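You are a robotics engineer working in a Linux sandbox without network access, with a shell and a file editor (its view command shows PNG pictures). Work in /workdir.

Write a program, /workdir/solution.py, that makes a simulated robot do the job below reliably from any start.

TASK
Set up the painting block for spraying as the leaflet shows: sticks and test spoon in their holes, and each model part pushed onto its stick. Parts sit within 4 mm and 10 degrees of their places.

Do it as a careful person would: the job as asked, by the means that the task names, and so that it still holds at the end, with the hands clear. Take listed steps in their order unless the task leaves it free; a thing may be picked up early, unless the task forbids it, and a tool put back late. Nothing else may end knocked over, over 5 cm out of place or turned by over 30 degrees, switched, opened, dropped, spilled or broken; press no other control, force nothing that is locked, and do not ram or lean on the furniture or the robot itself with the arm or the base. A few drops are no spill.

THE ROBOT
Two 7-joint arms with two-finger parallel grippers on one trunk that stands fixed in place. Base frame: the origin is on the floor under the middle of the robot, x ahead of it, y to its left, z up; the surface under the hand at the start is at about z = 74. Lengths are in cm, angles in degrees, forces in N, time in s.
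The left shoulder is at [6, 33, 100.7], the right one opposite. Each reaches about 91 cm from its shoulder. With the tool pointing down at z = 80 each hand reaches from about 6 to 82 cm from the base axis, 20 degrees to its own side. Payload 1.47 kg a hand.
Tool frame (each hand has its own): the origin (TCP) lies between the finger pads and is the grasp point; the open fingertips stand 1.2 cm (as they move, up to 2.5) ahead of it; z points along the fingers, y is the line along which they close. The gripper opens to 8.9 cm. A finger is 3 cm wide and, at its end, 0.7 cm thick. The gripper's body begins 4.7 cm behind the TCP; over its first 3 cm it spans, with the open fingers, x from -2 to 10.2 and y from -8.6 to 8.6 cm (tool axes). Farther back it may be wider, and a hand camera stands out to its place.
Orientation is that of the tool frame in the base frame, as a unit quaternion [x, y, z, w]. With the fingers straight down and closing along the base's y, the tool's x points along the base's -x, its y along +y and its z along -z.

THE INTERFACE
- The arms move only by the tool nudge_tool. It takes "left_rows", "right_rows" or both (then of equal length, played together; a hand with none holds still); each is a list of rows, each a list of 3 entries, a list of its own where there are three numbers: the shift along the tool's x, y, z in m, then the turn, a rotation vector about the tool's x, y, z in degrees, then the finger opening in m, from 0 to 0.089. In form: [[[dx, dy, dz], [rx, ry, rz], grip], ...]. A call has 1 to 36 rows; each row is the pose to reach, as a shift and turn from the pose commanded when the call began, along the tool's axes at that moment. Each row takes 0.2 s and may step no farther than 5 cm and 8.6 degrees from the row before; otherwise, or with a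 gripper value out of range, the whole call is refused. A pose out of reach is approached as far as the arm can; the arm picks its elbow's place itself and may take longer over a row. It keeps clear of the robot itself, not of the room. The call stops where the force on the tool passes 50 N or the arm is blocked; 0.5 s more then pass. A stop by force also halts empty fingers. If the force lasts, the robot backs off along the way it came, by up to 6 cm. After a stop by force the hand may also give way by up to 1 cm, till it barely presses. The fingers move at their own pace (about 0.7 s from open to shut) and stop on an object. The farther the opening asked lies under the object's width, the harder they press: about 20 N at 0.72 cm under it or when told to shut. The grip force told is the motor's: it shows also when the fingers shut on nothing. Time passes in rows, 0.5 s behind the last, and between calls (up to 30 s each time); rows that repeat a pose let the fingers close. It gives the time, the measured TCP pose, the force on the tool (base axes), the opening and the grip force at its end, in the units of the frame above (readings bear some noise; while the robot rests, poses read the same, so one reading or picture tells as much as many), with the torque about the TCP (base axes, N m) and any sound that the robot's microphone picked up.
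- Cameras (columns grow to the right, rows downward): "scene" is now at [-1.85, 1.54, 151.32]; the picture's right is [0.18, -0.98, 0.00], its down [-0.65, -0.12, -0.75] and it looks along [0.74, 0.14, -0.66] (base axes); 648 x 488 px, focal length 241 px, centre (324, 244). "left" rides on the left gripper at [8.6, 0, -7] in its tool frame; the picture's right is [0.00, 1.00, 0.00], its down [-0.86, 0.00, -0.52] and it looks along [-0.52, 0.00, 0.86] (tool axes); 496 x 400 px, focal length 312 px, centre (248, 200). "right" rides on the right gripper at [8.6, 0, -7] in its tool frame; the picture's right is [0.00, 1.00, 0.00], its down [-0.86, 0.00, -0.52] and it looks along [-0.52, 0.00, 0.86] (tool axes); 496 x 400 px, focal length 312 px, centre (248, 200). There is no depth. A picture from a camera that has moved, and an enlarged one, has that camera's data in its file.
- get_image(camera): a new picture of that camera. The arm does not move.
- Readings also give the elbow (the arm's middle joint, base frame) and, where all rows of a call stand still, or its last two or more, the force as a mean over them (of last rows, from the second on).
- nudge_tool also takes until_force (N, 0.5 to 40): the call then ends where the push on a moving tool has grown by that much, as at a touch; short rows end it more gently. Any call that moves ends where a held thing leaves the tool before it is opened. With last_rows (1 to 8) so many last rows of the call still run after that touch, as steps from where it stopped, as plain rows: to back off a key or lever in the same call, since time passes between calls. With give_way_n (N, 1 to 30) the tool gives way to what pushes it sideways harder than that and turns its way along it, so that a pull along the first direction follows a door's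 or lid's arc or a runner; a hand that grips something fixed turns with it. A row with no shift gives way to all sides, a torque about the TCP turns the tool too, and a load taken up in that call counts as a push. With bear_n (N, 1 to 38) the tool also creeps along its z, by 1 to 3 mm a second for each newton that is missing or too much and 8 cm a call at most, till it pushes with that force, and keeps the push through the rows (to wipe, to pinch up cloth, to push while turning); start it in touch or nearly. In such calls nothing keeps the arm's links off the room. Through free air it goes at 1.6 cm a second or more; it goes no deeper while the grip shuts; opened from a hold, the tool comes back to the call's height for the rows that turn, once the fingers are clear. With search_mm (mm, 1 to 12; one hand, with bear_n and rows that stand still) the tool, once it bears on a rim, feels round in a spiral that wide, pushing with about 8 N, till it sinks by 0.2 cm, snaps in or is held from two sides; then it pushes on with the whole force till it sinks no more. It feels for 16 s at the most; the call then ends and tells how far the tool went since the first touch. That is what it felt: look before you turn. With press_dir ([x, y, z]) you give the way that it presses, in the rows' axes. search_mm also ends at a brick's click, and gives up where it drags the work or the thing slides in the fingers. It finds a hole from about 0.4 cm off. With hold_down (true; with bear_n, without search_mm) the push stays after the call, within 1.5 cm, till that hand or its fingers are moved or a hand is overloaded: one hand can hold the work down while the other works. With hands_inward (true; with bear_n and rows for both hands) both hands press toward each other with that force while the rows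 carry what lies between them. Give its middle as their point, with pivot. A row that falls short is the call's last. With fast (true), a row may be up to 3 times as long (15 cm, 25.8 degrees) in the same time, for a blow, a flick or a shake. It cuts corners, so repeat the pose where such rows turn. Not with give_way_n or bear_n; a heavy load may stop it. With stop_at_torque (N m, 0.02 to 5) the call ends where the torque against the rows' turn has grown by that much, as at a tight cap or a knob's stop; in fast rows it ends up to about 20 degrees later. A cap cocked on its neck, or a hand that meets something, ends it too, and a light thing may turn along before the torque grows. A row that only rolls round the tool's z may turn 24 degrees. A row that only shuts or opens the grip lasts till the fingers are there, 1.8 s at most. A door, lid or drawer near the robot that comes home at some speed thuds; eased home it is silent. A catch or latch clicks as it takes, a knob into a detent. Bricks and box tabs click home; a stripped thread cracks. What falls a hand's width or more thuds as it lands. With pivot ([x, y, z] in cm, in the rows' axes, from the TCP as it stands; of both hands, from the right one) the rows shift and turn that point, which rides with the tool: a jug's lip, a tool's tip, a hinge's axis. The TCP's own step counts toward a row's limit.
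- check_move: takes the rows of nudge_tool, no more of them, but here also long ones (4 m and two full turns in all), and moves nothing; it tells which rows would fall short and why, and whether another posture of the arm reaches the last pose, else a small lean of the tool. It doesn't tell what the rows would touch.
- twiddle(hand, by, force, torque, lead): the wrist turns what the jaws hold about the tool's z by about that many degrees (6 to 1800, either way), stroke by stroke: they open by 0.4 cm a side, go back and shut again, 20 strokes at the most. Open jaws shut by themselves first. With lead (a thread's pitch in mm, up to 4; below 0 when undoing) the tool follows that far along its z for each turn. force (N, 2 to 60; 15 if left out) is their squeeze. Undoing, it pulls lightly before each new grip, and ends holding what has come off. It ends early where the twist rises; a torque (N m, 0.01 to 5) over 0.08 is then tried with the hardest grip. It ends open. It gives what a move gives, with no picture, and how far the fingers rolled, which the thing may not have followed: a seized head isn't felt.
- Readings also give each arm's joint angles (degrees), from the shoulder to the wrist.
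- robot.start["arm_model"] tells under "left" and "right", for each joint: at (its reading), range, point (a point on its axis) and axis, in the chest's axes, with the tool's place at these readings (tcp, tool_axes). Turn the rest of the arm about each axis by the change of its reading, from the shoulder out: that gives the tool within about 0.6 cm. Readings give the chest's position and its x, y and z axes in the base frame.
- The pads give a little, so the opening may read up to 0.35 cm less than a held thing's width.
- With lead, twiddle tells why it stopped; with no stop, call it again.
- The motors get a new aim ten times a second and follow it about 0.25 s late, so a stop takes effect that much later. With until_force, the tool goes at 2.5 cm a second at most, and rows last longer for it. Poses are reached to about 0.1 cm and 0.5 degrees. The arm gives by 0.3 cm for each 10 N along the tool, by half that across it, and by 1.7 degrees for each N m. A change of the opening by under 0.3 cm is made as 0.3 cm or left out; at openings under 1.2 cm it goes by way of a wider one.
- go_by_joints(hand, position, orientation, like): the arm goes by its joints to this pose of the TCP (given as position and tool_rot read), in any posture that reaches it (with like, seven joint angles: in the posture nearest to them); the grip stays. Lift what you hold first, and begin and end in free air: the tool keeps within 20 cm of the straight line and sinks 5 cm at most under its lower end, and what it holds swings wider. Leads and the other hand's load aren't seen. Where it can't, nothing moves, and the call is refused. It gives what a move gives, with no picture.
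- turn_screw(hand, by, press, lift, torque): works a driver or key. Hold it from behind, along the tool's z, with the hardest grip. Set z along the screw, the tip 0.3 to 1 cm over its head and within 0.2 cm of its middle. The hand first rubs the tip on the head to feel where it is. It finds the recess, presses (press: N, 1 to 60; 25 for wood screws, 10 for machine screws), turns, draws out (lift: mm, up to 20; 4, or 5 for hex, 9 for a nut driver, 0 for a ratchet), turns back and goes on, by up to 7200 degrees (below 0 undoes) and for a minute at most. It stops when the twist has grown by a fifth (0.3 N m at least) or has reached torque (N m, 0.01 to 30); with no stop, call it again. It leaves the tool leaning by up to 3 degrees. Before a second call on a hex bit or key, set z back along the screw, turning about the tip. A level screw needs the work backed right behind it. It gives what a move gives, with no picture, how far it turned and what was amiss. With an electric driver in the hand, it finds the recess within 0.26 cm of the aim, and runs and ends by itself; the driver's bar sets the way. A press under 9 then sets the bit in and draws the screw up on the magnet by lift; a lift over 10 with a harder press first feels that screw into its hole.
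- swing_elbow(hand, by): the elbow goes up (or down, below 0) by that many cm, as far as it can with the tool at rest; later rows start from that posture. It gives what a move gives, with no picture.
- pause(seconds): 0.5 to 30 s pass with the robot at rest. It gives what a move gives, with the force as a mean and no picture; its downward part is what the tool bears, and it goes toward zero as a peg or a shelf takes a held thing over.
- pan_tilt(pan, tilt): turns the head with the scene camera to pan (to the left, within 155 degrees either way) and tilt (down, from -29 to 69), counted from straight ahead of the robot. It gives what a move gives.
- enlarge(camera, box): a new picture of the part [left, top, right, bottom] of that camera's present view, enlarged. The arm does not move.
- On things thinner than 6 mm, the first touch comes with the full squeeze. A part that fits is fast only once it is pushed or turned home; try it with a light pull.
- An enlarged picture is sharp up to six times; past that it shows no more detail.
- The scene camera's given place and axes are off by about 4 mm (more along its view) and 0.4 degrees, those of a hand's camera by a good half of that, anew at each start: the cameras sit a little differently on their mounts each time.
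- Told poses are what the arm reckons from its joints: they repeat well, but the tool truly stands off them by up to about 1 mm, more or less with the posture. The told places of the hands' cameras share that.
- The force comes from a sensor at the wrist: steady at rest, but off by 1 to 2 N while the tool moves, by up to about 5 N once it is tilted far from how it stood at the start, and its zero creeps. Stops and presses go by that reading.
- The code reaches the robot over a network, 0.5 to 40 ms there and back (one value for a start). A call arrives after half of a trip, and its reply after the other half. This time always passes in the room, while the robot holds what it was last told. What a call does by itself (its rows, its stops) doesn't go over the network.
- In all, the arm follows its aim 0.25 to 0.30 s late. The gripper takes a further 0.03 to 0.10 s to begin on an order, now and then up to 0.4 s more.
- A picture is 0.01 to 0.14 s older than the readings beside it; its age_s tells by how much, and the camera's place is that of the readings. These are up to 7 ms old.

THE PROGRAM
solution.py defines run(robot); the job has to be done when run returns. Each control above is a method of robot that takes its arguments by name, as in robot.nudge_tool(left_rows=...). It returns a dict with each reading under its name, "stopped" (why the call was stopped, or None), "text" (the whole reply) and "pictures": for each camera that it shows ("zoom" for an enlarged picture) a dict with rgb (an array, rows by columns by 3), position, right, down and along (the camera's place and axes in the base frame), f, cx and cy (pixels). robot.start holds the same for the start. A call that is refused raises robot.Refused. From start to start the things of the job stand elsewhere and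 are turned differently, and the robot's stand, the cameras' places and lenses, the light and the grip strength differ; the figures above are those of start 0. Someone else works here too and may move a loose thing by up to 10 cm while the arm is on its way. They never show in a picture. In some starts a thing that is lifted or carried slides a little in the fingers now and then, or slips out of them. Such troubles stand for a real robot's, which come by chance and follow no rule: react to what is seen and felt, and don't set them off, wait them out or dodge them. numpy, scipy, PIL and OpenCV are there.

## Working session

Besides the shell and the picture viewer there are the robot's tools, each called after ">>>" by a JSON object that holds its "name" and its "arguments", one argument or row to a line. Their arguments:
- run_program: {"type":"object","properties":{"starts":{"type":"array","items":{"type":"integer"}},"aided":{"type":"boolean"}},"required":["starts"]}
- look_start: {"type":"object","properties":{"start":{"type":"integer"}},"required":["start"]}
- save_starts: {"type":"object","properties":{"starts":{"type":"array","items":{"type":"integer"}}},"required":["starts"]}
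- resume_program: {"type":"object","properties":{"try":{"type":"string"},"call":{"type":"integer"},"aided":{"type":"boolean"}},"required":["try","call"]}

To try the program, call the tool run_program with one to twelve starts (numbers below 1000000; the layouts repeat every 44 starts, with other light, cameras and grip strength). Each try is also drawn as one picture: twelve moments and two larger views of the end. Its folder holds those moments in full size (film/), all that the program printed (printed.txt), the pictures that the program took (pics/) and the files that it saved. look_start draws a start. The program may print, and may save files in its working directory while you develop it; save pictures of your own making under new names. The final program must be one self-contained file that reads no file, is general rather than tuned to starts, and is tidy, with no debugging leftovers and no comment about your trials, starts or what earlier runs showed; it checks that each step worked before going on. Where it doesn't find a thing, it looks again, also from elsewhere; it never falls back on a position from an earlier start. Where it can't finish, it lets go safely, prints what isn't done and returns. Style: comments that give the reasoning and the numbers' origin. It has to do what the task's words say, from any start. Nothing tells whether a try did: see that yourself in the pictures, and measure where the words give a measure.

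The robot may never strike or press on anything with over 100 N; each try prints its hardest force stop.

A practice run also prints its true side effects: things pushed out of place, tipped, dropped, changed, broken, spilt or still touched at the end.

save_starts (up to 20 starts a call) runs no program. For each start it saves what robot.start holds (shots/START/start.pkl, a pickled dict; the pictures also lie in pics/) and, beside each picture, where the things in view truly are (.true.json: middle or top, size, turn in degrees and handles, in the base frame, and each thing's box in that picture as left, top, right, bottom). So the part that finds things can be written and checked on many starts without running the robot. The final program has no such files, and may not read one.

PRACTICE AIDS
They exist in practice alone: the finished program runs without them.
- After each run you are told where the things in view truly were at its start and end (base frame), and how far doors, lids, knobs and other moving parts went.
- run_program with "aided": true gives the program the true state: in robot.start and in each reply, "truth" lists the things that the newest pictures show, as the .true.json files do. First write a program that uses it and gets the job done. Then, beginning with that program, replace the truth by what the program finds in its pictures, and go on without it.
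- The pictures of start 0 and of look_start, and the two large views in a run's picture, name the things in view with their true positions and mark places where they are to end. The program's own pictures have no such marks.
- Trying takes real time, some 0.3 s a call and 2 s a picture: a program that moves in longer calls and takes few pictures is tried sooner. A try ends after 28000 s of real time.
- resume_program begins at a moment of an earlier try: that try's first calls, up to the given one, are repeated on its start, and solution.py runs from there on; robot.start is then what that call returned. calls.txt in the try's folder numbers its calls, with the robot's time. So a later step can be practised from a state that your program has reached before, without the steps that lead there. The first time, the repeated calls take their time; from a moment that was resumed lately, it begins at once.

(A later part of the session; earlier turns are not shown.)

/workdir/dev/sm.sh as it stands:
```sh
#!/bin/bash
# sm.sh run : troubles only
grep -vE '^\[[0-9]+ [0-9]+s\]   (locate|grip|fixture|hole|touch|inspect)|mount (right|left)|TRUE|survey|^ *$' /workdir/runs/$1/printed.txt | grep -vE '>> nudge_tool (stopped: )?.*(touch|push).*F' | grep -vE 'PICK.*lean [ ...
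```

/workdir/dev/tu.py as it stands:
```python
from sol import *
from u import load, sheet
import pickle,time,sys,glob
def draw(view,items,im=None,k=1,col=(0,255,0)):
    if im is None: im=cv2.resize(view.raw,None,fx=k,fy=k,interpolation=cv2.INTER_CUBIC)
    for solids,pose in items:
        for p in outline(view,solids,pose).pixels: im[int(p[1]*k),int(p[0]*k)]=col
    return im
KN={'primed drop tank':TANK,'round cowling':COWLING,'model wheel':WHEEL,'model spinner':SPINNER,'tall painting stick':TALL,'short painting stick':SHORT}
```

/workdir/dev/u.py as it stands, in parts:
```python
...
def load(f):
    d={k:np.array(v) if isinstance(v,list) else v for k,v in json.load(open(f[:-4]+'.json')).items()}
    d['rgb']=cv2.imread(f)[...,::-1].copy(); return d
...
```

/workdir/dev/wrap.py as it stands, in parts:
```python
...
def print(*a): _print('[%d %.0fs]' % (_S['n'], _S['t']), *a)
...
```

>>> {"name": "run_program", "arguments": {
  "starts": [2,4,9,11,14,15,16,18],
  "aided": true
}}

```text
start 2: the program ran to its end; ended at 855 s after 510 calls; force stops 0; side effects: none; picture: runs/022_start2/film.png
truly, at the start (base frame, cm): painting block middle [58.8, 21.0, 75.8], turned -90.0 degrees; short painting stick middle [51.7, 46.5, 78.8], turned -95.0 degrees; model wheel middle [39.9, -9.2, 74.7], turned 89.0 degrees; short painting stick middle [51.3, 42.3, 78.9], turned -95.0 degrees; model spinner middle [47.4, 22.3, 75.4], turned -150.0 degrees; short painting stick middle [51.0, 38.0, 78.9], turned -95.0 degrees; model wheel middle [69.7, 16.9, 74.7], turned -144.0 degrees; short painting stick middle [56.0, 46.2, 78.9], turned -95.0 degrees; model spinner middle [42.1, 20.6, 75.4], turned -165.0 degrees; tall painting stick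 middle [55.2, 37.5, 80.8], turned -95.0 degrees; primed drop tank middle [51.9, 2.2, 75.1], turned -80.0 degrees; tall painting stick middle [60.2, 45.7, 80.8], turned -95.0 degrees; round cowling middle [55.6, -6.3, 75.1], turned 120.0 degrees; tall painting stick middle [59.8, 41.4, 80.8], turned -95.0 degrees; primed drop tank middle [62.9, -2.1, 75.1], turned 66.0 degrees; tall painting stick middle [59.5, 37.1, 80.8], turned -95.0 degrees
truly, at the end (base frame, cm): painting block middle [58.8, 21.0, 75.8], turned -90.0 degrees; short painting stick middle [55.7, 19.5, 79.0], turned -45.0 degrees; model wheel middle [55.6, 19.6, 82.8], turned 30.0 degrees; short painting stick middle [55.8, 25.2, 79.0], turned -179.0 degrees; model spinner middle [55.7, 13.7, 83.2], turned -99.0 degrees; short painting stick middle [55.8, 31.1, 79.0], turned -179.0 degrees; model wheel middle [55.7, 31.1, 82.8], turned -63.0 degrees; short painting stick middle [55.8, 13.6, 79.0], turned -168.0 degrees; model spinner middle [55.8, 25.3, 83.2], turned -39.0 degrees; tall painting stick middle [61.7, 19.5, 81.0], turned -90.0 degrees; primed drop tank middle [61.6, 31.2, 86.9], turned 0.0 degrees; tall painting stick middle [61.7, 13.7, 81.0], turned 15.0 degrees; round cowling middle [62.0, 25.1, 86.9], turned -120.0 degrees; tall painting stick middle [61.7, 31.1, 81.0], turned -91.0 degrees; primed drop tank middle [61.6, 19.5, 86.9], turned 1.0 degrees; tall painting stick middle [61.9, 25.1, 81.0], turned 19.0 degrees
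                                                                                                                                                                                                                                                                                                                                                                                                                                                                                                                                                                                                                                                                                                                                                                                                                                                                                                                                                                                                                                                                                                                                                                                                                                                                                                                                                                                                                                                                                                                                                                                                                                                                                                                                                                                                                                                                                                                                                                                                                                                                                                                                                                                                                                                                                                                                                                                                                                                                                                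                                                              
real 1545 cpu 235 calls 510 pics 163

start 4: the program ran to its end; ended at 891 s after 507 calls; force stops 0; side effects: none; picture: runs/022_start4/film.png
truly, at the start (base frame, cm): painting block middle [53.4, 15.5, 75.8], turned -1.0 degrees; short painting stick middle [60.7, 33.8, 78.8], turned -87.0 degrees; model wheel middle [59.3, -13.9, 74.7], turned 98.0 degrees; short painting stick middle [60.9, 29.6, 78.9], turned -87.0 degrees; model spinner middle [54.2, -18.6, 75.4], turned 9.0 degrees; short painting stick middle [61.1, 25.3, 78.9], turned -87.0 degrees; model wheel middle [66.4, -0.4, 74.7], turned -90.0 degrees; short painting stick middle [65.0, 34.1, 78.9], turned -87.0 degrees; model spinner middle [47.4, -4.8, 75.4], turned -126.0 degrees; tall painting stick middle [65.4, 25.4, 80.8], turned -87.0 degrees; primed drop tank middle [70.1, -13.7, 75.1], turned 112.0 degrees; tall painting stick middle [69.2, 34.2, 80.8], turned -87.0 degrees; round cowling middle [72.9, 8.8, 75.1], turned 157.0 degrees; tall painting stick middle [69.4, 29.9, 80.8], turned -87.0 degrees; primed drop tank middle [58.7, 1.0, 75.1], turned 132.0 degrees; tall painting stick middle [69.7, 25.6, 80.8], turned -87.0 degrees
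truly, at the end (base frame, cm): painting block middle [53.4, 15.5, 75.8], turned -1.0 degrees; short painting stick middle [60.7, 12.3, 79.0], turned 127.0 degrees; model wheel middle [54.9, 12.4, 82.8], turned 56.0 degrees; short painting stick middle [54.9, 12.4, 79.0], turned -118.0 degrees; model spinner middle [60.6, 12.3, 83.2], turned -36.0 degrees; model wheel middle [43.2, 12.6, 82.8], turned -80.0 degrees; short painting stick middle [43.3, 12.6, 79.0], turned -139.0 degrees; model spinner middle [49.0, 12.4, 83.2], turned -68.0 degrees; tall painting stick middle [55.1, 18.3, 81.0], turned 60.0 degrees; primed drop tank middle [55.2, 18.2, 86.9], turned 89.0 degrees; tall painting stick middle [60.9, 18.4, 81.0], turned 164.0 degrees; round cowling middle [49.1, 18.7, 86.9], turned 165.0 degrees; tall painting stick middle [43.4, 18.5, 81.0], turned 56.0 degrees; primed drop tank middle [43.3, 18.5, 86.9], turned 89.0 degrees; tall painting stick middle [49.2, 18.6, 81.0], turned 168.0 degrees; round cowling middle [60.9, 18.4, 86.9], turned -24.0 degrees
                                                                                                                                                                                                                                                                                                                                                                                                                                                                                                                                                                                                                                                                                                                                                                                                                                                                                                                                                                                                                                                                                                                                                                                                                                                                                                                                                                 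                                                                                                                                                                                                                                                                                                                                                                                                                                                                                                                                                                                                                                                                                                                                                                                                                                                                                                                                                                                                                                                                                                                                                                                             
real 1654 cpu 244 calls 507 pics 160

start 9: the program ran to its end; ended at 1281 s after 592 calls; force stops 0; side effects: none; picture: runs/022_start9/film.png
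truly, at the start (base frame, cm): painting block middle [64.4, 6.6, 75.8], turned 178.0 degrees; short painting stick middle [48.8, 34.3, 78.8], turned -83.0 degrees; model wheel middle [44.5, 10.0, 74.7], turned 135.0 degrees; short painting stick middle [49.3, 30.1, 78.9], turned -83.0 degrees; model spinner middle [47.0, 20.0, 75.4], turned 148.0 degrees; short painting stick middle [49.8, 25.8, 78.9], turned -83.0 degrees; model wheel middle [51.3, -6.3, 74.7], turned -93.0 degrees; short painting stick middle [53.1, 34.9, 78.9], turned -83.0 degrees; model spinner middle [43.3, -1.8, 75.4], turned 6.0 degrees; tall painting stick middle [54.1, 26.2, 80.8], turned -83.0 degrees; primed drop tank middle [62.8, -10.9, 75.1], turned 178.0 degrees; tall painting stick middle [57.3, 35.3, 80.8], turned -83.0 degrees; round cowling middle [71.8, 20.9, 75.1], turned -161.0 degrees; tall painting stick middle [57.8, 31.0, 80.8], turned -83.0 degrees; primed drop tank middle [60.1, 18.5, 75.1], turned -162.0 degrees; tall painting stick middle [58.3, 26.7, 80.8], turned -83.0 degrees
truly, at the end (base frame, cm): painting block middle [64.4, 6.6, 75.8], turned 178.0 degrees; short painting stick middle [57.2, 9.9, 79.0], turned 99.0 degrees; model wheel middle [74.6, 9.1, 82.8], turned 11.0 degrees; short painting stick middle [68.7, 9.5, 79.0], turned -84.0 degrees; model spinner middle [57.2, 10.0, 83.2], turned 31.0 degrees; short painting stick middle [74.5, 9.2, 79.0], turned 157.0 degrees; model wheel middle [62.8, 9.7, 82.8], turned -37.0 degrees; short painting stick middle [62.8, 9.7, 79.0], turned 43.0 degrees; model spinner middle [68.7, 9.5, 83.2], turned -114.0 degrees; tall painting stick middle [56.8, 3.9, 81.0], turned 178.0 degrees; primed drop tank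 middle [62.8, 3.9, 86.9], turned -92.0 degrees; tall painting stick middle [74.2, 3.4, 81.0], turned 161.0 degrees; round cowling middle [56.8, 4.0, 86.9], turned -44.0 degrees; tall painting stick middle [68.6, 3.5, 81.0], turned 174.0 degrees; primed drop tank middle [74.1, 3.4, 86.9], turned -92.0 degrees; tall painting stick middle [62.8, 3.8, 81.0], turned -73.0 degrees
                                                                                                                                                                                                                                                                                                                                                                                                                                                                                                                                                                                                                                                                                                                                                                                                                                                                                                                                                                                                                                                                                                                                                                                                                                                                                                                                                                                                                                                                                                                                                                                                                                                                                                                                                                                                                                                                                                                                                                                                                                                                                                     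                                                                                                                                                                                                                                                                                                                                                                                                                                                         
real 2510 cpu 693 calls 592 pics 196

start 11: the program ran to its end; ended at 910 s after 495 calls; force stops 0; side effects: none; picture: runs/022_start11/film.png
truly, at the start (base frame, cm): painting block middle [73.2, 17.8, 75.8], turned -25.0 degrees; short painting stick middle [68.1, 42.1, 78.8], turned -100.0 degrees; model wheel middle [54.9, 24.1, 74.7], turned 110.0 degrees; short painting stick middle [67.4, 37.9, 78.9], turned -100.0 degrees; model spinner middle [84.9, -7.4, 75.4], turned -83.0 degrees; short painting stick middle [66.6, 33.7, 78.9], turned -100.0 degrees; model wheel middle [73.0, -4.0, 74.7], turned -127.0 degrees; short painting stick middle [72.4, 41.4, 78.9], turned -100.0 degrees; model spinner middle [73.7, -10.3, 75.4], turned -173.0 degrees; tall painting stick middle [70.8, 32.9, 80.8], turned -100.0 degrees; primed drop tank middle [83.2, 0.1, 75.1], turned -136.0 degrees; tall painting stick middle [76.6, 40.6, 80.8], turned -100.0 degrees; round cowling middle [61.8, -15.7, 75.1], turned -54.0 degrees; tall painting stick middle [75.8, 36.3, 80.8], turned -100.0 degrees; primed drop tank middle [56.5, -7.0, 75.1], turned -60.0 degrees; tall painting stick middle [75.0, 32.1, 80.8], turned -100.0 degrees
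truly, at the end (base frame, cm): painting block middle [73.2, 17.8, 75.8], turned -25.0 degrees; model wheel middle [62.7, 19.3, 82.8], turned 47.0 degrees; short painting stick middle [78.7, 12.0, 79.0], turned 26.0 degrees; model spinner middle [78.8, 12.0, 83.2], turned -19.0 degrees; model wheel middle [73.5, 14.4, 82.8], turned -29.0 degrees; short painting stick middle [73.4, 14.4, 79.0], turned 34.0 degrees; model spinner middle [67.9, 16.9, 83.2], turned -61.0 degrees; tall painting stick middle [81.3, 17.3, 81.0], turned -14.0 degrees; primed drop tank middle [75.7, 19.8, 86.9], turned 65.0 degrees; tall painting stick middle [65.3, 24.7, 81.0], turned 105.0 degrees; round cowling middle [81.4, 17.2, 86.9], turned 8.0 degrees; tall painting stick middle [70.5, 22.3, 81.0], turned -125.0 degrees; primed drop tank middle [65.1, 24.7, 86.9], turned 65.0 degrees; tall painting stick middle [75.8, 19.8, 81.0], turned -114.0 degrees; round cowling middle [70.4, 22.2, 86.9], turned 159.0 degrees; test spoon middle [71.7, 37.2, 80.3], turned -101.0 degrees
                                                                                                                                                                                                                                                                                                                                                                                                                                                                                                                                                                                                                                                                                                                                                                                                                                                                                                                                                                                                                                                                                                                                                                                                                                                                                                                                                                           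                                                                                                                                                                                                                                                                                                                                                                                                                                                                                                                                                                                                                                                                                                                                                                                                                                                                                                                                                                                                                                                                                                                                                                                   
real 1640 cpu 240 calls 495 pics 151

start 14: the program ran to its end; ended at 818 s after 467 calls; force stops 0; side effects: none; picture: runs/022_start14/film.png
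truly, at the start (base frame, cm): painting block middle [58.8, 21.0, 75.8], turned -90.0 degrees; short painting stick middle [58.3, 45.8, 78.8], turned -80.0 degrees; model wheel middle [42.9, 39.5, 74.7], turned -137.0 degrees; short painting stick middle [59.0, 41.6, 78.9], turned -80.0 degrees; model spinner middle [41.2, 18.8, 75.4], turned -111.0 degrees; short painting stick middle [59.7, 37.4, 78.9], turned -80.0 degrees; model wheel middle [39.9, -10.6, 74.7], turned 116.0 degrees; short painting stick middle [62.5, 46.6, 78.9], turned -80.0 degrees; model spinner middle [44.8, 9.3, 75.4], turned 54.0 degrees; tall painting stick middle [64.0, 38.0, 80.8], turned -80.0 degrees; primed drop tank middle [55.6, -1.0, 75.1], turned 123.0 degrees; tall painting stick middle [66.7, 47.2, 80.8], turned -80.0 degrees; round cowling middle [45.5, 29.7, 75.1], turned -31.0 degrees; tall painting stick middle [67.4, 43.0, 80.8], turned -80.0 degrees; primed drop tank middle [46.3, -3.4, 75.1], turned 92.0 degrees; tall painting stick middle [68.2, 38.8, 80.8], turned -80.0 degrees
truly, at the end (base frame, cm): painting block middle [58.8, 21.0, 75.8], turned -90.0 degrees; short painting stick middle [55.8, 30.9, 79.0], turned -41.0 degrees; model wheel middle [55.7, 30.9, 82.8], turned -45.0 degrees; short painting stick middle [55.8, 19.4, 79.0], turned 179.0 degrees; model spinner middle [55.6, 13.6, 83.2], turned 165.0 degrees; short painting stick middle [55.8, 25.2, 79.0], turned -179.0 degrees; model wheel middle [55.9, 19.5, 82.8], turned -145.0 degrees; short painting stick middle [55.7, 13.6, 79.0], turned -177.0 degrees; model spinner middle [55.9, 25.2, 83.2], turned -165.0 degrees; tall painting stick middle [61.7, 19.3, 81.0], turned -90.0 degrees;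 primed drop tank middle [61.6, 19.2, 86.9], turned 0.0 degrees; tall painting stick middle [61.7, 13.6, 81.0], turned 17.0 degrees; round cowling middle [62.0, 24.9, 86.9], turned 117.0 degrees; tall painting stick middle [61.7, 31.0, 81.0], turned -91.0 degrees; primed drop tank middle [61.6, 31.0, 86.9], turned 0.0 degrees; tall painting stick middle [61.9, 25.1, 81.0], turned 18.0 degrees
                                                                                                                                                                                                                                                                                                                                                                                                                                                                                                                                                                                                                                                                                                                                                                                                                                                                                                                                                                                                                                                                                                                                                                                                                                                                                                                                                                                                                                                                                                                                                                                                                                                                                                                                                                                                                                                                                                                                                                                                                                                                                    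                                                                                                                                                                                                                                                                                                                                                                                                                                                                          
real 1510 cpu 220 calls 467 pics 149

start 15: the program ran to its end; ended at 1332 s after 724 calls; force stops 0; side effects: none; picture: runs/022_start15/film.png
truly, at the start (base frame, cm): painting block middle [69.8, 9.9, 75.8], turned -90.0 degrees; short painting stick middle [59.4, 37.9, 78.8], turned -93.0 degrees; model wheel middle [80.0, -9.2, 74.7], turned -52.0 degrees; short painting stick middle [59.2, 33.7, 78.9], turned -93.0 degrees; model spinner middle [57.4, -7.4, 75.4], turned -164.0 degrees; short painting stick middle [59.0, 29.4, 78.9], turned -93.0 degrees; model wheel middle [59.8, 23.3, 74.7], turned -39.0 degrees; short painting stick middle [63.7, 37.8, 78.9], turned -93.0 degrees; model spinner middle [51.0, 16.2, 75.4], turned 29.0 degrees; tall painting stick middle [63.2, 29.1, 80.8], turned -93.0 degrees; primed drop tank middle [66.6, -9.3, 75.1], turned -94.0 degrees; tall painting stick middle [67.9, 37.5, 80.8], turned -93.0 degrees; round cowling middle [52.8, 2.3, 75.1], turned 63.0 degrees; tall painting stick middle [67.7, 33.2, 80.8], turned -93.0 degrees; primed drop tank middle [89.1, -19.7, 75.1], turned -28.0 degrees; tall painting stick middle [67.5, 28.9, 80.8], turned -93.0 degrees
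truly, at the end (base frame, cm): painting block middle [69.8, 9.9, 75.8], turned -90.0 degrees; short painting stick middle [66.7, 8.2, 79.0], turned -41.0 degrees; model wheel middle [66.7, 8.1, 82.8], turned -67.0 degrees; short painting stick middle [66.8, 14.1, 79.0], turned -12.0 degrees; model spinner middle [66.7, 2.3, 83.2], turned -117.0 degrees; short painting stick middle [66.6, 19.9, 79.0], turned -134.0 degrees; model wheel middle [66.6, 20.0, 82.8], turned -59.0 degrees; short painting stick middle [66.8, 2.4, 79.0], turned -159.0 degrees; model spinner middle [66.9, 14.2, 83.2], turned 140.0 degrees; tall painting stick middle [72.8, 2.6, 81.0], turned -42.0 degrees; primed drop tank middle [72.5, 20.0, 86.9], turned 1.0 degrees; tall painting stick middle [72.7, 8.3, 81.0], turned 133.0 degrees; round cowling middle [72.9, 14.0, 86.9], turned 111.0 degrees; tall painting stick middle [72.6, 20.0, 81.0], turned -94.0 degrees; primed drop tank middle [72.6, 8.2, 86.9], turned 1.0 degrees; tall painting stick middle [72.8, 14.1, 81.0], turned -109.0 degrees
                                                                                                                                                                                                                                                                                                                                                                                                                                                                                                                                                                                                                                                                                                                                                                                                                                                                                                                                                                                                                                                                                                                                                                                                                                                                                                                                                              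                                                                                                                                                                                                                                                                                                                                                                                                                                                                                                                                                                                                                                                                                                                                                                                                                                                                                                                                                                                                                                                                                                                                                                                                
real 2354 cpu 392 calls 724 pics 229

start 16: the program ran to its end; ended at 905 s after 502 calls; force stops 0; side effects: none; picture: runs/022_start16/film.png
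truly, at the start (base frame, cm): painting block middle [68.1, 17.7, 75.8], turned -176.0 degrees; short painting stick middle [61.8, 36.3, 78.8], turned -89.0 degrees; model wheel middle [56.4, -0.6, 74.7], turned 21.0 degrees; short painting stick middle [61.9, 32.1, 78.9], turned -89.0 degrees; model spinner middle [62.9, -10.5, 75.4], turned -16.0 degrees; short painting stick middle [61.9, 27.8, 78.9], turned -89.0 degrees; model wheel middle [49.2, -17.3, 74.7], turned 82.0 degrees; short painting stick middle [66.1, 36.4, 78.9], turned -89.0 degrees; model spinner middle [47.8, -5.8, 75.4], turned -33.0 degrees; tall painting stick middle [66.2, 27.7, 80.8], turned -89.0 degrees; primed drop tank middle [73.4, -1.3, 75.1], turned -41.0 degrees; tall painting stick middle [70.3, 36.4, 80.8], turned -89.0 degrees; round cowling middle [59.8, 6.3, 75.1], turned -103.0 degrees; tall painting stick middle [70.4, 32.1, 80.8], turned -89.0 degrees; primed drop tank middle [55.5, -7.1, 75.1], turned 153.0 degrees; tall painting stick middle [70.5, 27.8, 80.8], turned -89.0 degrees
truly, at the end (base frame, cm): painting block middle [68.1, 17.7, 75.8], turned -176.0 degrees; short painting stick middle [66.3, 20.6, 79.0], turned 107.0 degrees; model wheel middle [77.6, 21.5, 82.8], turned 45.0 degrees; short painting stick middle [71.9, 21.0, 79.0], turned -82.0 degrees; model spinner middle [60.4, 20.3, 83.2], turned -143.0 degrees; short painting stick middle [77.7, 21.5, 79.0], turned 53.0 degrees; model wheel middle [66.3, 20.7, 82.8], turned -49.0 degrees; short painting stick middle [60.5, 20.1, 79.0], turned -88.0 degrees; model spinner middle [71.9, 21.0, 83.2], turned -149.0 degrees; tall painting stick middle [60.8, 14.2, 81.0], turned -174.0 degrees; primed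 drop tank middle [78.1, 15.7, 86.9], turned -85.0 degrees; tall painting stick middle [78.2, 15.6, 81.0], turned 168.0 degrees; round cowling middle [60.7, 14.3, 86.9], turned 19.0 degrees; tall painting stick middle [72.4, 15.1, 81.0], turned 5.0 degrees; primed drop tank middle [66.6, 14.6, 86.9], turned -85.0 degrees; tall painting stick middle [66.6, 14.6, 81.0], turned -67.0 degrees
                                                                                                                                                                                                                                                                                                                                                                                                                                                                                                                                                                                                                                                                                                                                                                                                                                                                                                                                                                                                                                                                                                                                                                                                                                                                                                                                                                                                                                                                                                                                                                                                                                                                                                                                                                                                                                                                                                                                                                                                                                                                                        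                                                                                                                                                                                                                                                                                                                                                                                                                                                                      
real 1607 cpu 232 calls 502 pics 158

start 18: the program ran to its end; ended at 1218 s after 618 calls; force stops 0; side effects: none; picture: runs/022_start18/film.png
truly, at the start (base frame, cm): painting block middle [61.2, 12.1, 75.8], turned 5.0 degrees; short painting stick middle [59.6, 31.1, 78.8], turned -83.0 degrees; model wheel middle [72.5, -17.5, 74.7], turned 137.0 degrees; short painting stick middle [60.1, 26.9, 78.9], turned -83.0 degrees; model spinner middle [52.9, -17.3, 75.4], turned 115.0 degrees; short painting stick middle [60.6, 22.6, 78.9], turned -83.0 degrees; model wheel middle [65.8, -9.3, 74.7], turned 177.0 degrees; short painting stick middle [63.9, 31.6, 78.9], turned -83.0 degrees; model spinner middle [70.9, -5.0, 75.4], turned -83.0 degrees; tall painting stick middle [64.9, 23.0, 80.8], turned -83.0 degrees; primed drop tank middle [51.5, -1.4, 75.1], turned -133.0 degrees; tall painting stick middle [68.1, 32.0, 80.8], turned -83.0 degrees; round cowling middle [43.2, 11.1, 75.1], turned 83.0 degrees; tall painting stick middle [68.6, 27.8, 80.8], turned -83.0 degrees; primed drop tank middle [63.9, -0.8, 75.1], turned 112.0 degrees; tall painting stick middle [69.1, 23.5, 80.8], turned -83.0 degrees
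truly, at the end (base frame, cm): painting block middle [61.2, 12.1, 75.8], turned 5.0 degrees; short painting stick middle [57.2, 8.6, 79.0], turned -70.0 degrees; model wheel middle [63.0, 9.1, 82.8], turned -67.0 degrees; short painting stick middle [63.0, 9.2, 79.0], turned 97.0 degrees; model spinner middle [57.1, 8.5, 83.2], turned 22.0 degrees; short painting stick middle [68.9, 9.8, 79.0], turned 107.0 degrees; model wheel middle [51.4, 8.3, 82.8], turned -77.0 degrees; short painting stick middle [51.5, 8.2, 79.0], turned -134.0 degrees; model spinner middle [68.9, 9.9, 83.2], turned 38.0 degrees; tall painting stick middle [62.4, 15.1, 81.0], turned 56.0 degrees; primed drop tank middle [50.8, 13.9, 86.9], turned 95.0 degrees; tall painting stick middle [68.3, 15.8, 81.0], turned 165.0 degrees; round cowling middle [56.8, 14.8, 86.9], turned -142.0 degrees; tall painting stick middle [50.9, 14.0, 81.0], turned 53.0 degrees; primed drop tank middle [62.4, 15.0, 86.9], turned 95.0 degrees; tall painting stick middle [56.7, 14.7, 81.0], turned 165.0 degrees
                                                                                                                                                                                                                                                                                                                                                                                                                                                                                                                                                                                                                                                                                                                                                                                                                                                                                                                                                                                                                                                                                                                                                                                                                                                                                                                                                                     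                                                                                                                                                                                                                                                                                                                                                                                                                                                                                                                                                                                                                                                                                                                                                                                                                                                                                                                                                                                                                                                                                                                                                                                         
real 2125 cpu 352 calls 618 pics 194
```

```bash
cd /workdir/dev; for s in 2 4 9 11 14 15 16 18; do echo "== $s"; ./sm.sh 022_start$s 190; done
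```

```text
== 2
[28 66s] PICK wheel [69.67 16.89 74. ] lean 0 left cost 0.7 tilt -10 w 3.4 -> ('TABLE', ([44.9, -2.8, 74. ]), 0) cpu 43
[510 855s] Everything is in its place.
real 1545 cpu 235 calls 510 pics 163
== 4
[485 830s] PICK cowling [61.07 17.94 85.81] lean 3 left cost 0.1 tilt -3 w 3.8 -> ('TABLE', ([61.07, 17.94, 85.81]), 3) cpu 231
[507 891s] Everything is in its place.
real 1654 cpu 244 calls 507 pics 160
== 9
[351 602s] >> nudge_tool stopped in row 4 (left hand): the held thing left the tool; the commanded pose is now the measured one F [-0.3, 0.3, 0.3] w 0.0
[351 604s] Trouble: the short stick has left the fingers.
[355 608s] SEEK short stick
[365 639s] EXAMINE short stick [52.57 34.66 79.43] -> [48.6 34.1 79.29] up [0. 0. 1.] ['0.66', '0.57', '0.61'] err [ 0. -0.1 -0.06] tilt 0.0/3
[377 753s] EXAMINE short stick [49.91 34.82 77.25] -> [48.61 34.1 79.3 ] up [0. 0. 1.] ['0.51', '0.66', '0.57'] err [ 0.01 -0.1 -0.05] tilt 0.0/3
[391 869s] EXAMINE short stick [56.81 9.92 79.59] -> [57.7 8.4 75.44] up [-0.75 -0. -0.66] ['0.26', '0.06', '0.36'] err [-11.2 -0.6 -3.2] tilt 131.4/2
[398 917s] EXAMINE short stick [52.68 37.81 77.25] -> [52.78 34.78 79.31] up [0. 0. 1.] ['0.66', '0.52', '0.52'] err [-0.02 -0.12 -0.04] tilt 0.0/3
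[541 1181s] Trouble: the spinner has left the fingers.
[542 1181s] >> nudge_tool stopped in row 1 (left hand): the held thing left the tool; the commanded pose is now the measured one F [0.0, 0.0, 0.7] w 0.0
[542 1182s] Trouble: the left arm was stopped on its way.
[546 1188s] SEEK spinner
[557 1211s] EXAMINE spinner [44.84 21.43 75.4 ] -> [44.92 21.49 75.34] up [0. 0. 1.] ['0.83', '0.75', '0.78'] err [-0.08 -0.11 -0.06] tilt 0.0/0
[592 1281s] Everything is in its place.
real 2510 cpu 693 calls 592 pics 196
== 11
[181 334s] PICK drop tank [83.13 0.03 74. ] lean 0 right cost 14.2 tilt -40 w 2.3 -> ('TABLE', ([56.9, 6.8, 74. ]), 0) cpu 108
[438 774s] PICK spinner [84.88 -7.44 74. ] lean 0 right cost 9.4 tilt -48 w 2.6 -> ('block', 'spinner 2') cpu 202
[495 910s] Not in place: test spoon 1.
real 1640 cpu 240 calls 495 pics 151
== 14
[467 818s] Everything is in its place.
real 1510 cpu 220 calls 467 pics 149
== 15
[192 350s] PICK drop tank [ 88.81 -19.56 74. ] lean 0 right cost 10.8 tilt -56 w 2.3 -> ('block', 'drop tank 2') cpu 112
[243 438s] PICK test spoon [63.51 33.66 74.61] lean 0 left cost 9.9 tilt 16 w 0.6 -> ('block', 'test spoon 1') cpu 133
[256 466s] REFUSED nudge_tool row 9 steps farther than a row can; nothing moved
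[256 466s] Trouble: row 9 steps farther than a row can; nothing moved.
[275 495s] PICK test spoon [63.35 29.44 74.62] lean 4 left cost 10.3 tilt 18 w 0.6 -> ('block', 'test spoon 1') cpu 160
[287 528s] REFUSED nudge_tool row 8 steps farther than a row can; nothing moved
[287 528s] Trouble: row 8 steps farther than a row can; nothing moved.
[306 556s] PICK test spoon [63.34 29.46 74.61] lean 4 left cost 10.3 tilt 19 w 0.6 -> ('block', 'test spoon 1') cpu 185
[318 590s] REFUSED nudge_tool row 8 steps farther than a row can; nothing moved
[318 590s] Trouble: row 8 steps farther than a row can; nothing moved.
[337 618s] PICK test spoon [63.33 29.39 74.65] lean 4 left cost 10.3 tilt 14 w 0.6 -> ('block', 'test spoon 1') cpu 210
[349 651s] REFUSED nudge_tool row 8 steps farther than a row can; nothing moved
[349 651s] Trouble: row 8 steps farther than a row can; nothing moved.
[368 680s] PICK test spoon [63.32 29.44 74.62] lean 3 left cost 10.3 tilt 17 w 0.6 -> ('block', 'test spoon 1') cpu 235
[380 714s] REFUSED nudge_tool row 8 steps farther than a row can; nothing moved
[380 714s] Trouble: row 8 steps farther than a row can; nothing moved.
[588 1046s] >> nudge_tool heard: thud | stopped in row 5 (right hand): the held thing left the tool; the commanded pose is now the measured one F [1.5, 0.1, 0.7] w 0.0
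[588 1047s] Trouble: the spinner has left the fingers.
[592 1053s] SEEK spinner
[602 1079s] EXAMINE spinner [45.64 -2.75 75.3 ] -> [45.67 -2.87 75.28] up [-1. -0. -0.02] ['0.71', '0.83', '0.65'] err [ 0.07 0.03 -0.02] tilt 91.2/90
[602 1079s] PICK spinner [46.96 -3.42 75.32] lean 91 right cost 7.0 tilt 31 w 2.6 -> ('TABLE', ([51.7, 7. , 74. ]), 25) cpu 337
[628 1144s] EXAMINE spinner [51.51 7.55 75.64] -> [51.29 7.02 75.41] up [-0. -0. 1.] ['0.83', '0.62', '0.79'] err [-0.01 0.02 0.01] tilt 0.0/0
[662 1209s] PICK cowling [72.57 14.4 85.8 ] lean 2 left cost 0.2 tilt -12 w 3.8 -> ('TABLE', ([72.57, 14.4 , 85.8 ]), 2) cpu 364
[676 1238s] PICK cowling [72.64 2.29 85.81] lean 2 left cost 0.7 tilt -19 w 3.8 -> ('TABLE', ([72.64, 2.29, 85.81]), 2) cpu 367
[724 1332s] Everything is in its place.
real 2354 cpu 392 calls 724 pics 229
== 16
[446 776s] Trouble: the spinner is not where it should be.
[451 786s] SEEK spinner
[461 811s] EXAMINE spinner [55.12 -7.02 75.4 ] -> [55.02 -7.1 75.45] up [-0. -0. 1.] ['0.82', '0.75', '0.65'] err [-0.08 -0. 0.05] tilt 0.0/0
[502 905s] Everything is in its place.
real 1607 cpu 232 calls 502 pics 158
== 18
[30 67s] SEEK cowling
[40 142s] EXAMINE cowling [43.06 11.13 75.9 ] -> [43.31 11.13 75.25] up [ 0. -0. 1.] ['0.80', '0.72', '0.76'] err [0.11 0.03 0.15] tilt 0.0/0
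[409 761s] >> nudge_tool heard: thud | stopped in row 6 (right hand): the held thing left the tool; the commanded pose is now the measured one F [-0.3, 0.1, 0.0] w 0.0
[409 763s] Trouble: the spinner has left the fingers.
[414 768s] SEEK spinner
[424 793s] EXAMINE spinner [ 54.49 -16.38 75.3 ] -> [ 55.01 -16.18 75.02] up [-0.95 0. -0.32] ['0.70', '0.76', '0.80'] err [-0.09 0.02 -0.08] tilt 108.6/108
[424 793s] PICK spinner [ 53.82 -16.77 75.59] lean 109 right cost 10.3 tilt 37 w 2.6 -> ('TABLE', ([55.1, -1.8, 74. ]), 25) cpu 244
[436 817s] >> nudge_tool stopped in row 6 (right hand): the held thing left the tool; the commanded pose is now the measured one F [-0.3, 0.2, -0.1] w 0.0
[436 820s] Trouble: the spinner has left the fingers.
[437 820s] >> nudge_tool stopped in row 2 (right hand): the held thing left the tool; the commanded pose is now the measured one F [-0.5, -0.3, -0.2] w 0.0
[440 826s] SEEK spinner
[451 854s] EXAMINE spinner [ 57.55 -12.42 75.4 ] -> [ 57.2 -12.56 75.25] up [ 0. -0. 1.] ['0.82', '0.76', '0.61'] err [-0.1 -0.06 -0.15] tilt 0.0/0
[461 874s] >> nudge_tool heard: thud | stopped in row 7 (right hand): the held thing left the tool; the commanded pose is now the measured one F [-0.1, 0.6, 0.2] w 0.0
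[461 876s] Trouble: the spinner has left the fingers.
[464 879s] SEEK spinner
[475 906s] EXAMINE spinner [61.05 -7.4 75.4 ] -> [60.88 -7.47 74.98] up [-0.95 -0. -0.32] ['0.70', '0.80', '0.73'] err [-0.12 -0.07 -0.12] tilt 108.8/108
[475 906s] PICK spinner [59.55 -7.55 75.59] lean 109 right cost 14.0 tilt 1 w 2.6 -> ('TABLE', ([47.37, -0.69, 75.59]), 109) cpu 291
[498 969s] EXAMINE spinner [48.04 -1.81 74.95] -> [48.02 -1.75 74.95] up [-0.96 0. -0.29] ['0.64', '0.80', '0.83'] err [-0.08 -0.05 -0.15] tilt 106.9/108
[498 969s] PICK spinner [47.32 -0.61 75.57] lean 107 left cost 9.8 tilt 29 w 2.6 -> ('TABLE', ([57.1, -8.8, 74. ]), 25) cpu 302
[526 1038s] EXAMINE spinner [57.6 -8.42 76.18] -> [56.65 -9.22 75.25] up [0. 0. 1.] ['0.83', '0.75', '0.64'] err [-0.15 -0.02 -0.15] tilt 0.0/0
[618 1218s] Everything is in its place.
real 2125 cpu 352 calls 618 pics 194
```

```bash
cd /workdir/runs; f(){ awk -v a=$2 -v b=$3 '{n=substr($1,2)+0; if(n>=a&&n<=b) print}' $1/printed.txt | grep -v "TRUE\|survey" | cut -c1-200; }; f 022_start9 338 352; echo; f 022_start9 528 543; echo; f 022_start15 576 589; echo; f 022_start18 398 410;  f 022_start18 424 437; f 022_start18 451 462; sed -n '536,543p' 022_start9/calls.txt | cut -c1-250
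```

```text
[342 587s]   locate short stick True 0.68 err [-0.11 -0.08  0.05] tilt 1.3/2 off [ 0.05 -0.06  0.01]  miss 0.20
[342 587s] PICK short stick [52.98 34.78 74.61] lean 0 left cost 1.5 tilt 5 w 0.6 -> ('block', 'short stick 3') cpu 172
[344 595s]   fixture 0.83 stand [53.49 30.55 74.02] -83.46
[345 595s]   locate short stick True 0.76 err [ 0.02 -0.14  0.08] tilt 2.2/2
[348 598s]   locate short stick True 0.79 err [ 0.04 -0.16  0.07] tilt 2.4/2
[351 602s]    >> nudge_tool stopped in row 4 (left hand): the held thing left the tool; the commanded pose is now the measured one F [-0.3, 0.3, 0.3] w 0.0
[351 604s] Trouble: the short stick has left the fingers.

[531 1164s]   locate wheel True 0.80 err [-0.02 -0.11  0.06] tilt 0.7/1 off [-0.1   0.02 -0.  ]  miss 0.27
[531 1164s] PICK spinner [46.86 19.88 74.  ] lean 0 left cost 1.2 tilt 0 w 2.6 -> ('block', 'spinner 2') cpu 669
[534 1171s]   locate spinner True 0.83 err [-0.05 -0.04  0.  ] tilt 0.0/0
[537 1174s]   locate spinner True 0.83 err [-0.05 -0.03 -0.01] tilt 0.0/0
[541 1179s]    >> nudge_tool heard: thud F [0.2, -0.1, 0.3] w 1.95
[541 1181s] Trouble: the spinner has left the fingers.
[542 1181s]    >> nudge_tool stopped in row 1 (left hand): the held thing left the tool; the commanded pose is now the measured one F [0.0, 0.0, 0.7] w 0.0
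[542 1182s] Trouble: the left arm was stopped on its way.

[578 1031s]   locate wheel True 0.74 err [0.05 0.01 0.06] tilt 0.8/1 off [-0.04 -0.13 -0.  ]  miss 0.34
[578 1031s] PICK spinner [57.37 -7.25 74.  ] lean 0 right cost 1.4 tilt -10 w 2.6 -> ('block', 'spinner 2') cpu 320
[580 1036s]   locate spinner True 0.78 err [0.06 0.03 0.  ] tilt 0.0/0
[583 1038s]   locate spinner True 0.76 err [0.04 0.   0.  ] tilt 0.0/0
[588 1046s]    >> nudge_tool heard: thud | stopped in row 5 (right hand): the held thing left the tool; the commanded pose is now the measured one F [1.5, 0.1, 0.7] w 0.0
[588 1047s] Trouble: the spinner has left the fingers.

[398 744s]   locate wheel True 0.79 err [-0.07 -0.01  0.01] tilt 1.3/1 off [-0.01  0.12 -0.02]  miss 0.31
[398 744s] PICK spinner [ 53.16 -17.2   74.  ] lean 0 right cost 0.7 tilt -5 w 2.6 -> ('block', 'spinner 1') cpu 229
[402 753s]   locate spinner True 0.76 err [-0.1 -0.1 -0. ] tilt 0.0/0
[405 756s]   locate spinner True 0.71 err [-0.1  -0.14 -0.03] tilt 0.0/0
[409 761s]    >> nudge_tool heard: thud | stopped in row 6 (right hand): the held thing left the tool; the commanded pose is now the measured one F [-0.3, 0.1, 0.0] w 0.0
[409 763s] Trouble: the spinner has left the fingers.
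[424 793s] EXAMINE spinner [ 54.49 -16.38  75.3 ] -> [ 55.01 -16.18  75.02] up [-0.95  0.   -0.32] ['0.70', '0.76', '0.80'] err [-0.09  0.02 -0.08] tilt 108.6/108
[424 793s] PICK spinner [ 53.82 -16.77  75.59] lean 109 right cost 10.3 tilt 37 w 2.6 -> ('TABLE', array([55.1, -1.8, 74. ]), 25) cpu 244
[426 803s]   locate spinner True 0.86 err [0.04 0.1  0.03] tilt 108.6/108
[429 806s]   locate spinner True 0.71 err [ 0.17  0.09 -0.04] tilt 108.6/108
[435 817s]   grip 0.74 w 2.56 d [-0.3   0.04  0.11] [-0.62 -1.88  0.84] err [-0.1  -0.04 -0.21] tilt 26.6/25
[436 817s]    >> nudge_tool stopped in row 6 (right hand): the held thing left the tool; the commanded pose is now the measured one F [-0.3, 0.2, -0.1] w 0.0
[436 820s] Trouble: the spinner has left the fingers.
[437 820s]    >> nudge_tool stopped in row 2 (right hand): the held thing left the tool; the commanded pose is now the measured one F [-0.5, -0.3, -0.2] w 0.0
[451 854s] EXAMINE spinner [ 57.55 -12.42  75.4 ] -> [ 57.2  -12.56  75.25] up [ 0. -0.  1.] ['0.82', '0.76', '0.61'] err [-0.1  -0.06 -0.15] tilt 0.0/0
[451 854s] PICK spinner [ 57.2  -12.56  74.  ] lean 0 right cost 0.7 tilt -5 w 2.6 -> ('block', 'spinner 1') cpu 263
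[453 864s]   locate spinner True 0.76 err [-0.09 -0.15 -0.  ] tilt 0.0/0
[456 866s]   locate spinner True 0.74 err [-0.07 -0.14 -0.02] tilt 0.0/0
[461 874s]    >> nudge_tool heard: thud | stopped in row 7 (right hand): the held thing left the tool; the commanded pose is now the measured one F [-0.1, 0.6, 0.2] w 0.0
[461 876s] Trouble: the spinner has left the fingers.
536 1173.8 s nudge_tool
537 1173.8 s enlarge
538 1176.5 s nudge_tool
539 1177.9 s nudge_tool
540 1179.2 s nudge_tool
541 1181.4 s nudge_tool
542 1182.2 s nudge_tool
543 1185.8 s nudge_tool
```

```bash
cd /workdir/runs; f(){ awk -v a=$2 -v b=$3 '{n=substr($1,2)+0; if(n>=a&&n<=b) print}' $1/printed.txt | grep -v "TRUE\|survey" | cut -c1-200; }; f 022_start15 243 258; sed -n '250,258p' 022_start15/calls.txt | cut -c1-250; cat ../dev/t13.py
```

```text
[243 438s]   locate cowling True 0.82 err [  0.13 -12.14   0.  ] tilt 1.8/2 off [-0.15 -0.25 -0.01]  miss 0.72
[243 438s] PICK test spoon [63.51 33.66 74.61] lean 0 left cost 9.9 tilt 16 w 0.6 -> ('block', 'test spoon 1') cpu 133
[247 453s]   fixture 0.76 stand [63.44 33.6  74.02] -92.46
[248 453s]   locate test spoon True 0.71 
[251 457s]   locate test spoon True 0.72 
[256 466s] REFUSED nudge_tool row 9 steps farther than a row can; nothing moved
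[256 466s] Trouble: row 9 steps farther than a row can; nothing moved.
[258 468s]   fixture 0.85 stand [63.48 33.61 74.03] -92.38
250 456.8 s nudge_tool
251 456.8 s enlarge
252 461.6 s nudge_tool
253 462.8 s nudge_tool
254 464.1 s nudge_tool
255 466.1 s nudge_tool
256 468.0 s nudge_tool
257 468.1 s get_image
258 468.2 s enlarge
from t7 import *
from lg import Run
_runs={}
KB={k.name:k for k in KINDS}
def from_state(name,n,cls=None):
    r=_runs.setdefault(name,None) or Run(name); _runs[name]=r; s=int(name.split('start')[1]); e=[e for e in r.log if e['tag']=='state' and e['n']<=n][-1]
    R_=R(); R_.start=pickle.load(open(f'../shots/{s%44}/start.pkl','rb')); j=(cls or Dry)(R_); j.out=[]
    j.mat,j.leaflet,j.head_mount=e['mat'],e['leaflet'],e['head']
    for f,p in zip(j.fixtures,e['fixtures']): f.pose=p
    for sl in j.slots: sl.thing=None
    j.things=[]
    for k,p,i in e['things']:
        t=Thing(KB[k],p); j.things.append(t)
        if i is not None: j.slots[i].thing=t
    for a,p in zip(j.arms,e['parked']): a.parked=p
    return j,r
if __name__=='__main__':
    j,r=from_state('018_start1',420)
    t=[t for t in j.loose() if not stands(t.pose)][0]
    print(t.pose, t.kind.lowest(t.pose))
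    for h in t.kind.holds:
        for c,g in grips(t,h): print('%.1f'%c, lean_of(t.pose@inverse(g)@DOWN), 'tilt in thing', lean_of(inverse(g)@DOWN), origin(g))
    print(j.free_spots(t))
```

```bash
cd /workdir/runs; ls -d 0* | tr '\n' ' '; echo; for r in 01[0-8]* 02*; do grep -H "has left the fingers" $r/printed.txt | cut -c1-110; done; cat ../dev/lg.py | head -40
```

```text
002_start1 003_start5 004_start5 005_start2 006_start2 007_start2 008_start2 009_start2 010_start2 011_start0 011_start1 011_start10 011_start11 011_start13 011_start3 011_start6 011_start7 012_start12 012_start4 013_start12 014_start12 015_start12 016_start12 017_start1 017_start10 017_start11 017_start15 017_start19 017_start6 017_start7 017_start8 018_start1 018_start10 018_start19 018_start8 019_start0 019_start13 019_start3 019_start5 020_start0 020_start13 020_start3 020_start5 021_start0 021_start13 021_start3 021_start5 022_start11 022_start14 022_start15 022_start16 022_start18 022_start2 022_start4 022_start9 
012_start12/printed.txt:[420 690s] spinner at (-4.2, -3.0) on the block: the spinner has left the fingers
012_start12/printed.txt:[478 805s] spinner at (7.4, -3.0) on the block: the spinner has left the fingers
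012_start4/printed.txt:[388 608s] spinner at (-4.2, -3.0) on the block: the spinner has left the fingers
012_start4/printed.txt:[408 655s] spinner at (-4.2, -3.0) on the block: the spinner has left the fingers
017_start1/printed.txt:[184 346s] drop tank 2: the drop tank has left the fingers
018_start1/printed.txt:[406 748s] Trouble: the spinner has left the fingers.
021_start5/printed.txt:[249 684s] Trouble: the wheel has left the fingers.
022_start15/printed.txt:[588 1047s] Trouble: the spinner has left the fingers.
022_start18/printed.txt:[409 763s] Trouble: the spinner has left the fingers.
022_start18/printed.txt:[436 820s] Trouble: the spinner has left the fingers.
022_start18/printed.txt:[461 876s] Trouble: the spinner has left the fingers.
022_start9/printed.txt:[351 604s] Trouble: the short stick has left the fingers.
022_start9/printed.txt:[541 1181s] Trouble: the spinner has left the fingers.
from tu import *
_cache={}
def S(points,tone=None):
    k=(points.tobytes(),tone)
    if k not in _cache: _cache[k]=Solid(points,tone)
    return _cache[k]
class Run:
    def __init__(s,name):
        s.d=glob.glob(f'/workdir/runs/{name}')[0]; s.log=pickle.load(open(s.d+'/log.pkl','rb'))
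        s.pics=sorted([f for f in glob.glob(s.d+'/pics/*.png') if '/000_' not in f],key=lambda f:int(f.split('/')[-1].split('_')[0]))
        s.fits=[e for e in s.log if e['tag']=='fit']; s.moves=[e for e in s.log if e['tag']=='move']
    def view(s,d):
        return View(cv2.imread(s.pics[d['index']])[...,::-1].copy(),d['pose'],d['f'],d['centre'],[([S(p) for p in P],pose) for P,pose in d['hiding']])
    def solids(s,e): return [S(*a) for a in e['solids']]
    def show(s,e,out=None):
        v=s.view(e['views'][0]); im=v.raw.copy()
        for col,pose in (((255,0,255),e['pose']),((0,255,0),e['out'] if out is None else out)):
            for p in outline(v,s.solids(e),pose).pixels: cv2.circle(im,(int(p[0]),int(p[1])),1,col,-1)
        cv2.putText(im,'%d %s'%(e['n'],e['who']),(4,14),0,.5,(0,255,255),1); return im
if __name__=='__main__':
    ims=[]
    for a in sys.argv[1:]:
        if '_' in a: r=Run(a)
        else: ims+=[r.show(e) for e in r.fits if e['n']==int(a)][-1:]
    sheet(ims,4)
```

```bash
cd /workdir/dev; cat > t30.py <<'EOF'
import pickle,sys,numpy as np
np.set_printoptions(precision=2,suppress=True,linewidth=200)
def show(run,a,b):
    log=pickle.load(open(f'../runs/{run}/log.pkl','rb'))
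    print('==',run)
    for e in log:
        if a<=e['n']<=b and e['tag']=='move':
            h=e['h']; r=e['r']; rows=e['kw'].get(h+'_rows',[])
            print(e['n'],r.get('time_s'),len(rows),np.array(rows[-1][0])*100 if rows else '',np.array(rows[-1][1]) if rows else '', r.get(h+'_position'),'w',r.get(h+'_gripper_width'),'gf',r.get(h+'_gripper_force'),r.get(h+'_force'),(r.get('stopped') or '')[:40])
        if a<=e['n']<=b and e['tag']=='pic':
            print('   pic',e['n'],[(t['centre'],t['tilt']) for t in e['truth'] if sys.argv[1] in t['name']])
for s in sys.argv[2:]:
    run,a,b=s.split(':'); show(run,int(a),int(b))
EOF
python3 t30.py spinner 022_start9:537:543 022_start15:583:589 022_start18:405:410 022_start18:429:437 022_start18:456:462
```

```text
== 022_start9
   pic 537 [([47.0, 20.0, 75.4], 0), ([68.7, 9.5, 83.2], 0)]
538 1176.5 10 [-0.11  0.13  3.61] [-0.11 -0.04  2.4 ] [46.98, 19.92, 76.7] w 3.97 gf 0.1 [0.1, 0.0, 0.8] 
539 1177.9 2 [ 0. -0.  0.] [ 0.  0. -0.] [46.98, 19.92, 76.68] w 2.56 gf 24.3 [0.1, -0.1, 0.7] 
540 1179.2 4 [ 0.   -0.01 -3.8 ] [ 0.  0. -0.] [46.92, 19.93, 80.48] w 2.56 gf 24.0 [0.3, 0.1, 0.6] 
541 1181.4 7 [  0.01  -0.02 -12.21] [ 0.  0. -0.] [46.9, 19.95, 92.63] w 1.95 gf 2.5 [0.2, -0.1, 0.3] 
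542 1182.2 14 [ 15.16 -45.74 -17.18] [ -0.21  -0.1  -11.1 ] [47.04, 20.42, 92.81] w 0.0 gf 19.1 [0.0, 0.0, 0.7] stopped in row 1 (left hand): the held t
543 1185.8 14 [ 14.74 -45.43 -17.09] [ -0.1   -0.05 -11.1 ] [29.97, 65.02, 110.06] w 0.0 gf 19.9 [-0.1, -0.3, 0.6] 
== 022_start15
   pic 583 [([57.4, -7.4, 75.4], 0), ([66.9, 14.2, 83.2], 1)]
584 1040.9 10 [-0.65  0.01  3.55] [ 0.42 -0.21 -1.6 ] [57.41, -7.36, 76.86] w 3.96 gf 0.0 [1.3, 0.2, 0.9] 
585 1042.2 2 [-0.  0.  0.] [ 0. -0.  0.] [57.44, -7.35, 76.89] w 2.56 gf 27.6 [1.1, 0.1, 0.8] 
586 1043.6 4 [ 0.64 -0.   -3.75] [-0. -0. -0.] [57.4, -7.43, 80.74] w 2.56 gf 28.4 [1.2, 0.3, 0.5] 
587 1045.7 7 [  2.05  -0.02 -11.98] [-0. -0. -0.] [57.39, -7.37, 92.84] w 2.56 gf 27.6 [1.4, 0.2, 0.5] 
588 1047.4 11 [-6.76 -8.89 -1.19] [ 11.28  -0.09 -65.97] [60.09, -3.03, 92.93] w 0.0 gf 22.9 [1.5, 0.1, 0.7] stopped in row 5 (right hand): the held 
589 1051.3 15 [ 11.1   52.52 -15.65] [ 0.53 -8.22 -7.55] [35.08, -50.1, 109.94] w 0.0 gf 23.5 [1.5, 0.1, 0.7] 
== 022_start18
   pic 405 [([52.9, -17.3, 75.4], 0), ([70.9, -5.0, 75.4], 0)]
406 758.5 10 [-0.32  0.01  3.62] [-0.08 -0.19  4.62] [52.78, -17.45, 76.76] w 3.97 gf 0.1 [-0.2, 0.3, 0.2] 
407 759.6 2 [-0.  0.  0.] [ 0.  0. -0.] [52.77, -17.45, 76.75] w 2.53 gf 27.9 [0.0, 0.1, 0.3] 
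408 761.0 4 [ 0.32  0.   -3.79] [ 0.  0. -0.] [52.74, -17.45, 80.53] w 2.53 gf 27.8 [-0.3, 0.1, 0.0] 
409 762.8 7 [  1.02   0.   -12.2 ] [ 0.  0. -0.] [52.69, -17.44, 90.66] w 0.0 gf 22.7 [-0.3, 0.1, 0.0] stopped in row 6 (right hand): the held 
410 763.6 1 [ 0.17  0.   -1.96] [ 0. -0.  0.] [52.61, -17.46, 92.6] w 0.0 gf 22.7 [-0.1, 0.1, 0.1] 
== 022_start18
   pic 429 [([55.1, -16.2, 75.1], 108), ([70.9, -5.0, 75.4], 0)]
430 808.5 10 [2.26 0.16 2.98] [-0.31 -0.19 -0.02] [55.88, -15.85, 77.05] w 3.97 gf 0.1 [-0.5, 0.3, 0.1] 
431 809.6 2 [-0. -0.  0.] [-0. -0.  0.] [55.88, -15.84, 77.05] w 2.56 gf 27.6 [-0.5, 0.1, 0.4] 
432 811.0 4 [-2.27  0.02 -3.05] [-0. -0.  0.] [55.9, -15.87, 80.89] w 2.56 gf 27.8 [-0.3, 0.2, -0.2] 
433 813.0 7 [-7.35  0.07 -9.87] [-0.3   2.98  0.24] [55.88, -15.92, 93.18] w 2.56 gf 27.9 [-0.3, 0.3, 0.0] 
434 817.2 17 [  4.39 -11.78  -2.73] [  9.62  69.06 -79.  ] [55.31, -3.12, 92.87] w 2.56 gf 28.2 [-0.3, 0.2, -0.2] 
   pic 435 [([55.1, -1.3, 91.9], 25), ([70.9, -5.0, 75.4], 0)]
436 820.5 6 [-9.48 -0.05  8.92] [ 0.74  1.63 -0.61] [55.27, -2.99, 79.86] w 0.0 gf 22.5 [-0.3, 0.2, -0.1] stopped in row 6 (right hand): the held 
437 821.3 7 [ 9.76  0.05 -8.58] [-0.  0. -0.] [55.29, -3.07, 81.62] w 0.0 gf 23.0 [-0.5, -0.3, -0.2] stopped in row 2 (right hand): the held 
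== 022_start18
   pic 456 [([57.3, -12.5, 75.4], 0), ([70.9, -5.0, 75.4], 0)]
457 869.0 10 [-0.29 -0.03  3.6 ] [-0.36  0.07  3.38] [57.28, -12.64, 76.79] w 4.03 gf 0.0 [-0.1, 0.3, -0.1] 
458 870.2 2 [ 0. -0.  0.] [-0. -0. -0.] [57.28, -12.64, 76.79] w 2.56 gf 28.3 [-0.3, 0.4, 0.2] 
459 871.5 4 [ 0.33  0.01 -3.79] [-0. -0. -0.] [57.22, -12.66, 80.56] w 2.56 gf 28.2 [-0.1, 0.3, -0.3] 
460 873.6 7 [  1.06   0.04 -12.2 ] [-0. -0. -0.] [57.2, -12.65, 92.87] w 2.56 gf 28.1 [-0.1, 0.3, -0.4] 
461 875.7 21 [-14.55  -4.53  -1.28] [  11.58   -1.46 -149.38] [57.98, -7.81, 93.02] w 0.0 gf 21.2 [-0.1, 0.6, 0.2] stopped in row 7 (right hand): the held 
462 879.4 14 [ -0.06  48.37 -16.03] [ 1.11 -2.08  2.21] [34.95, -50.07, 109.89] w 0.0 gf 20.8 [-0.5, 0.3, 0.1] 
```

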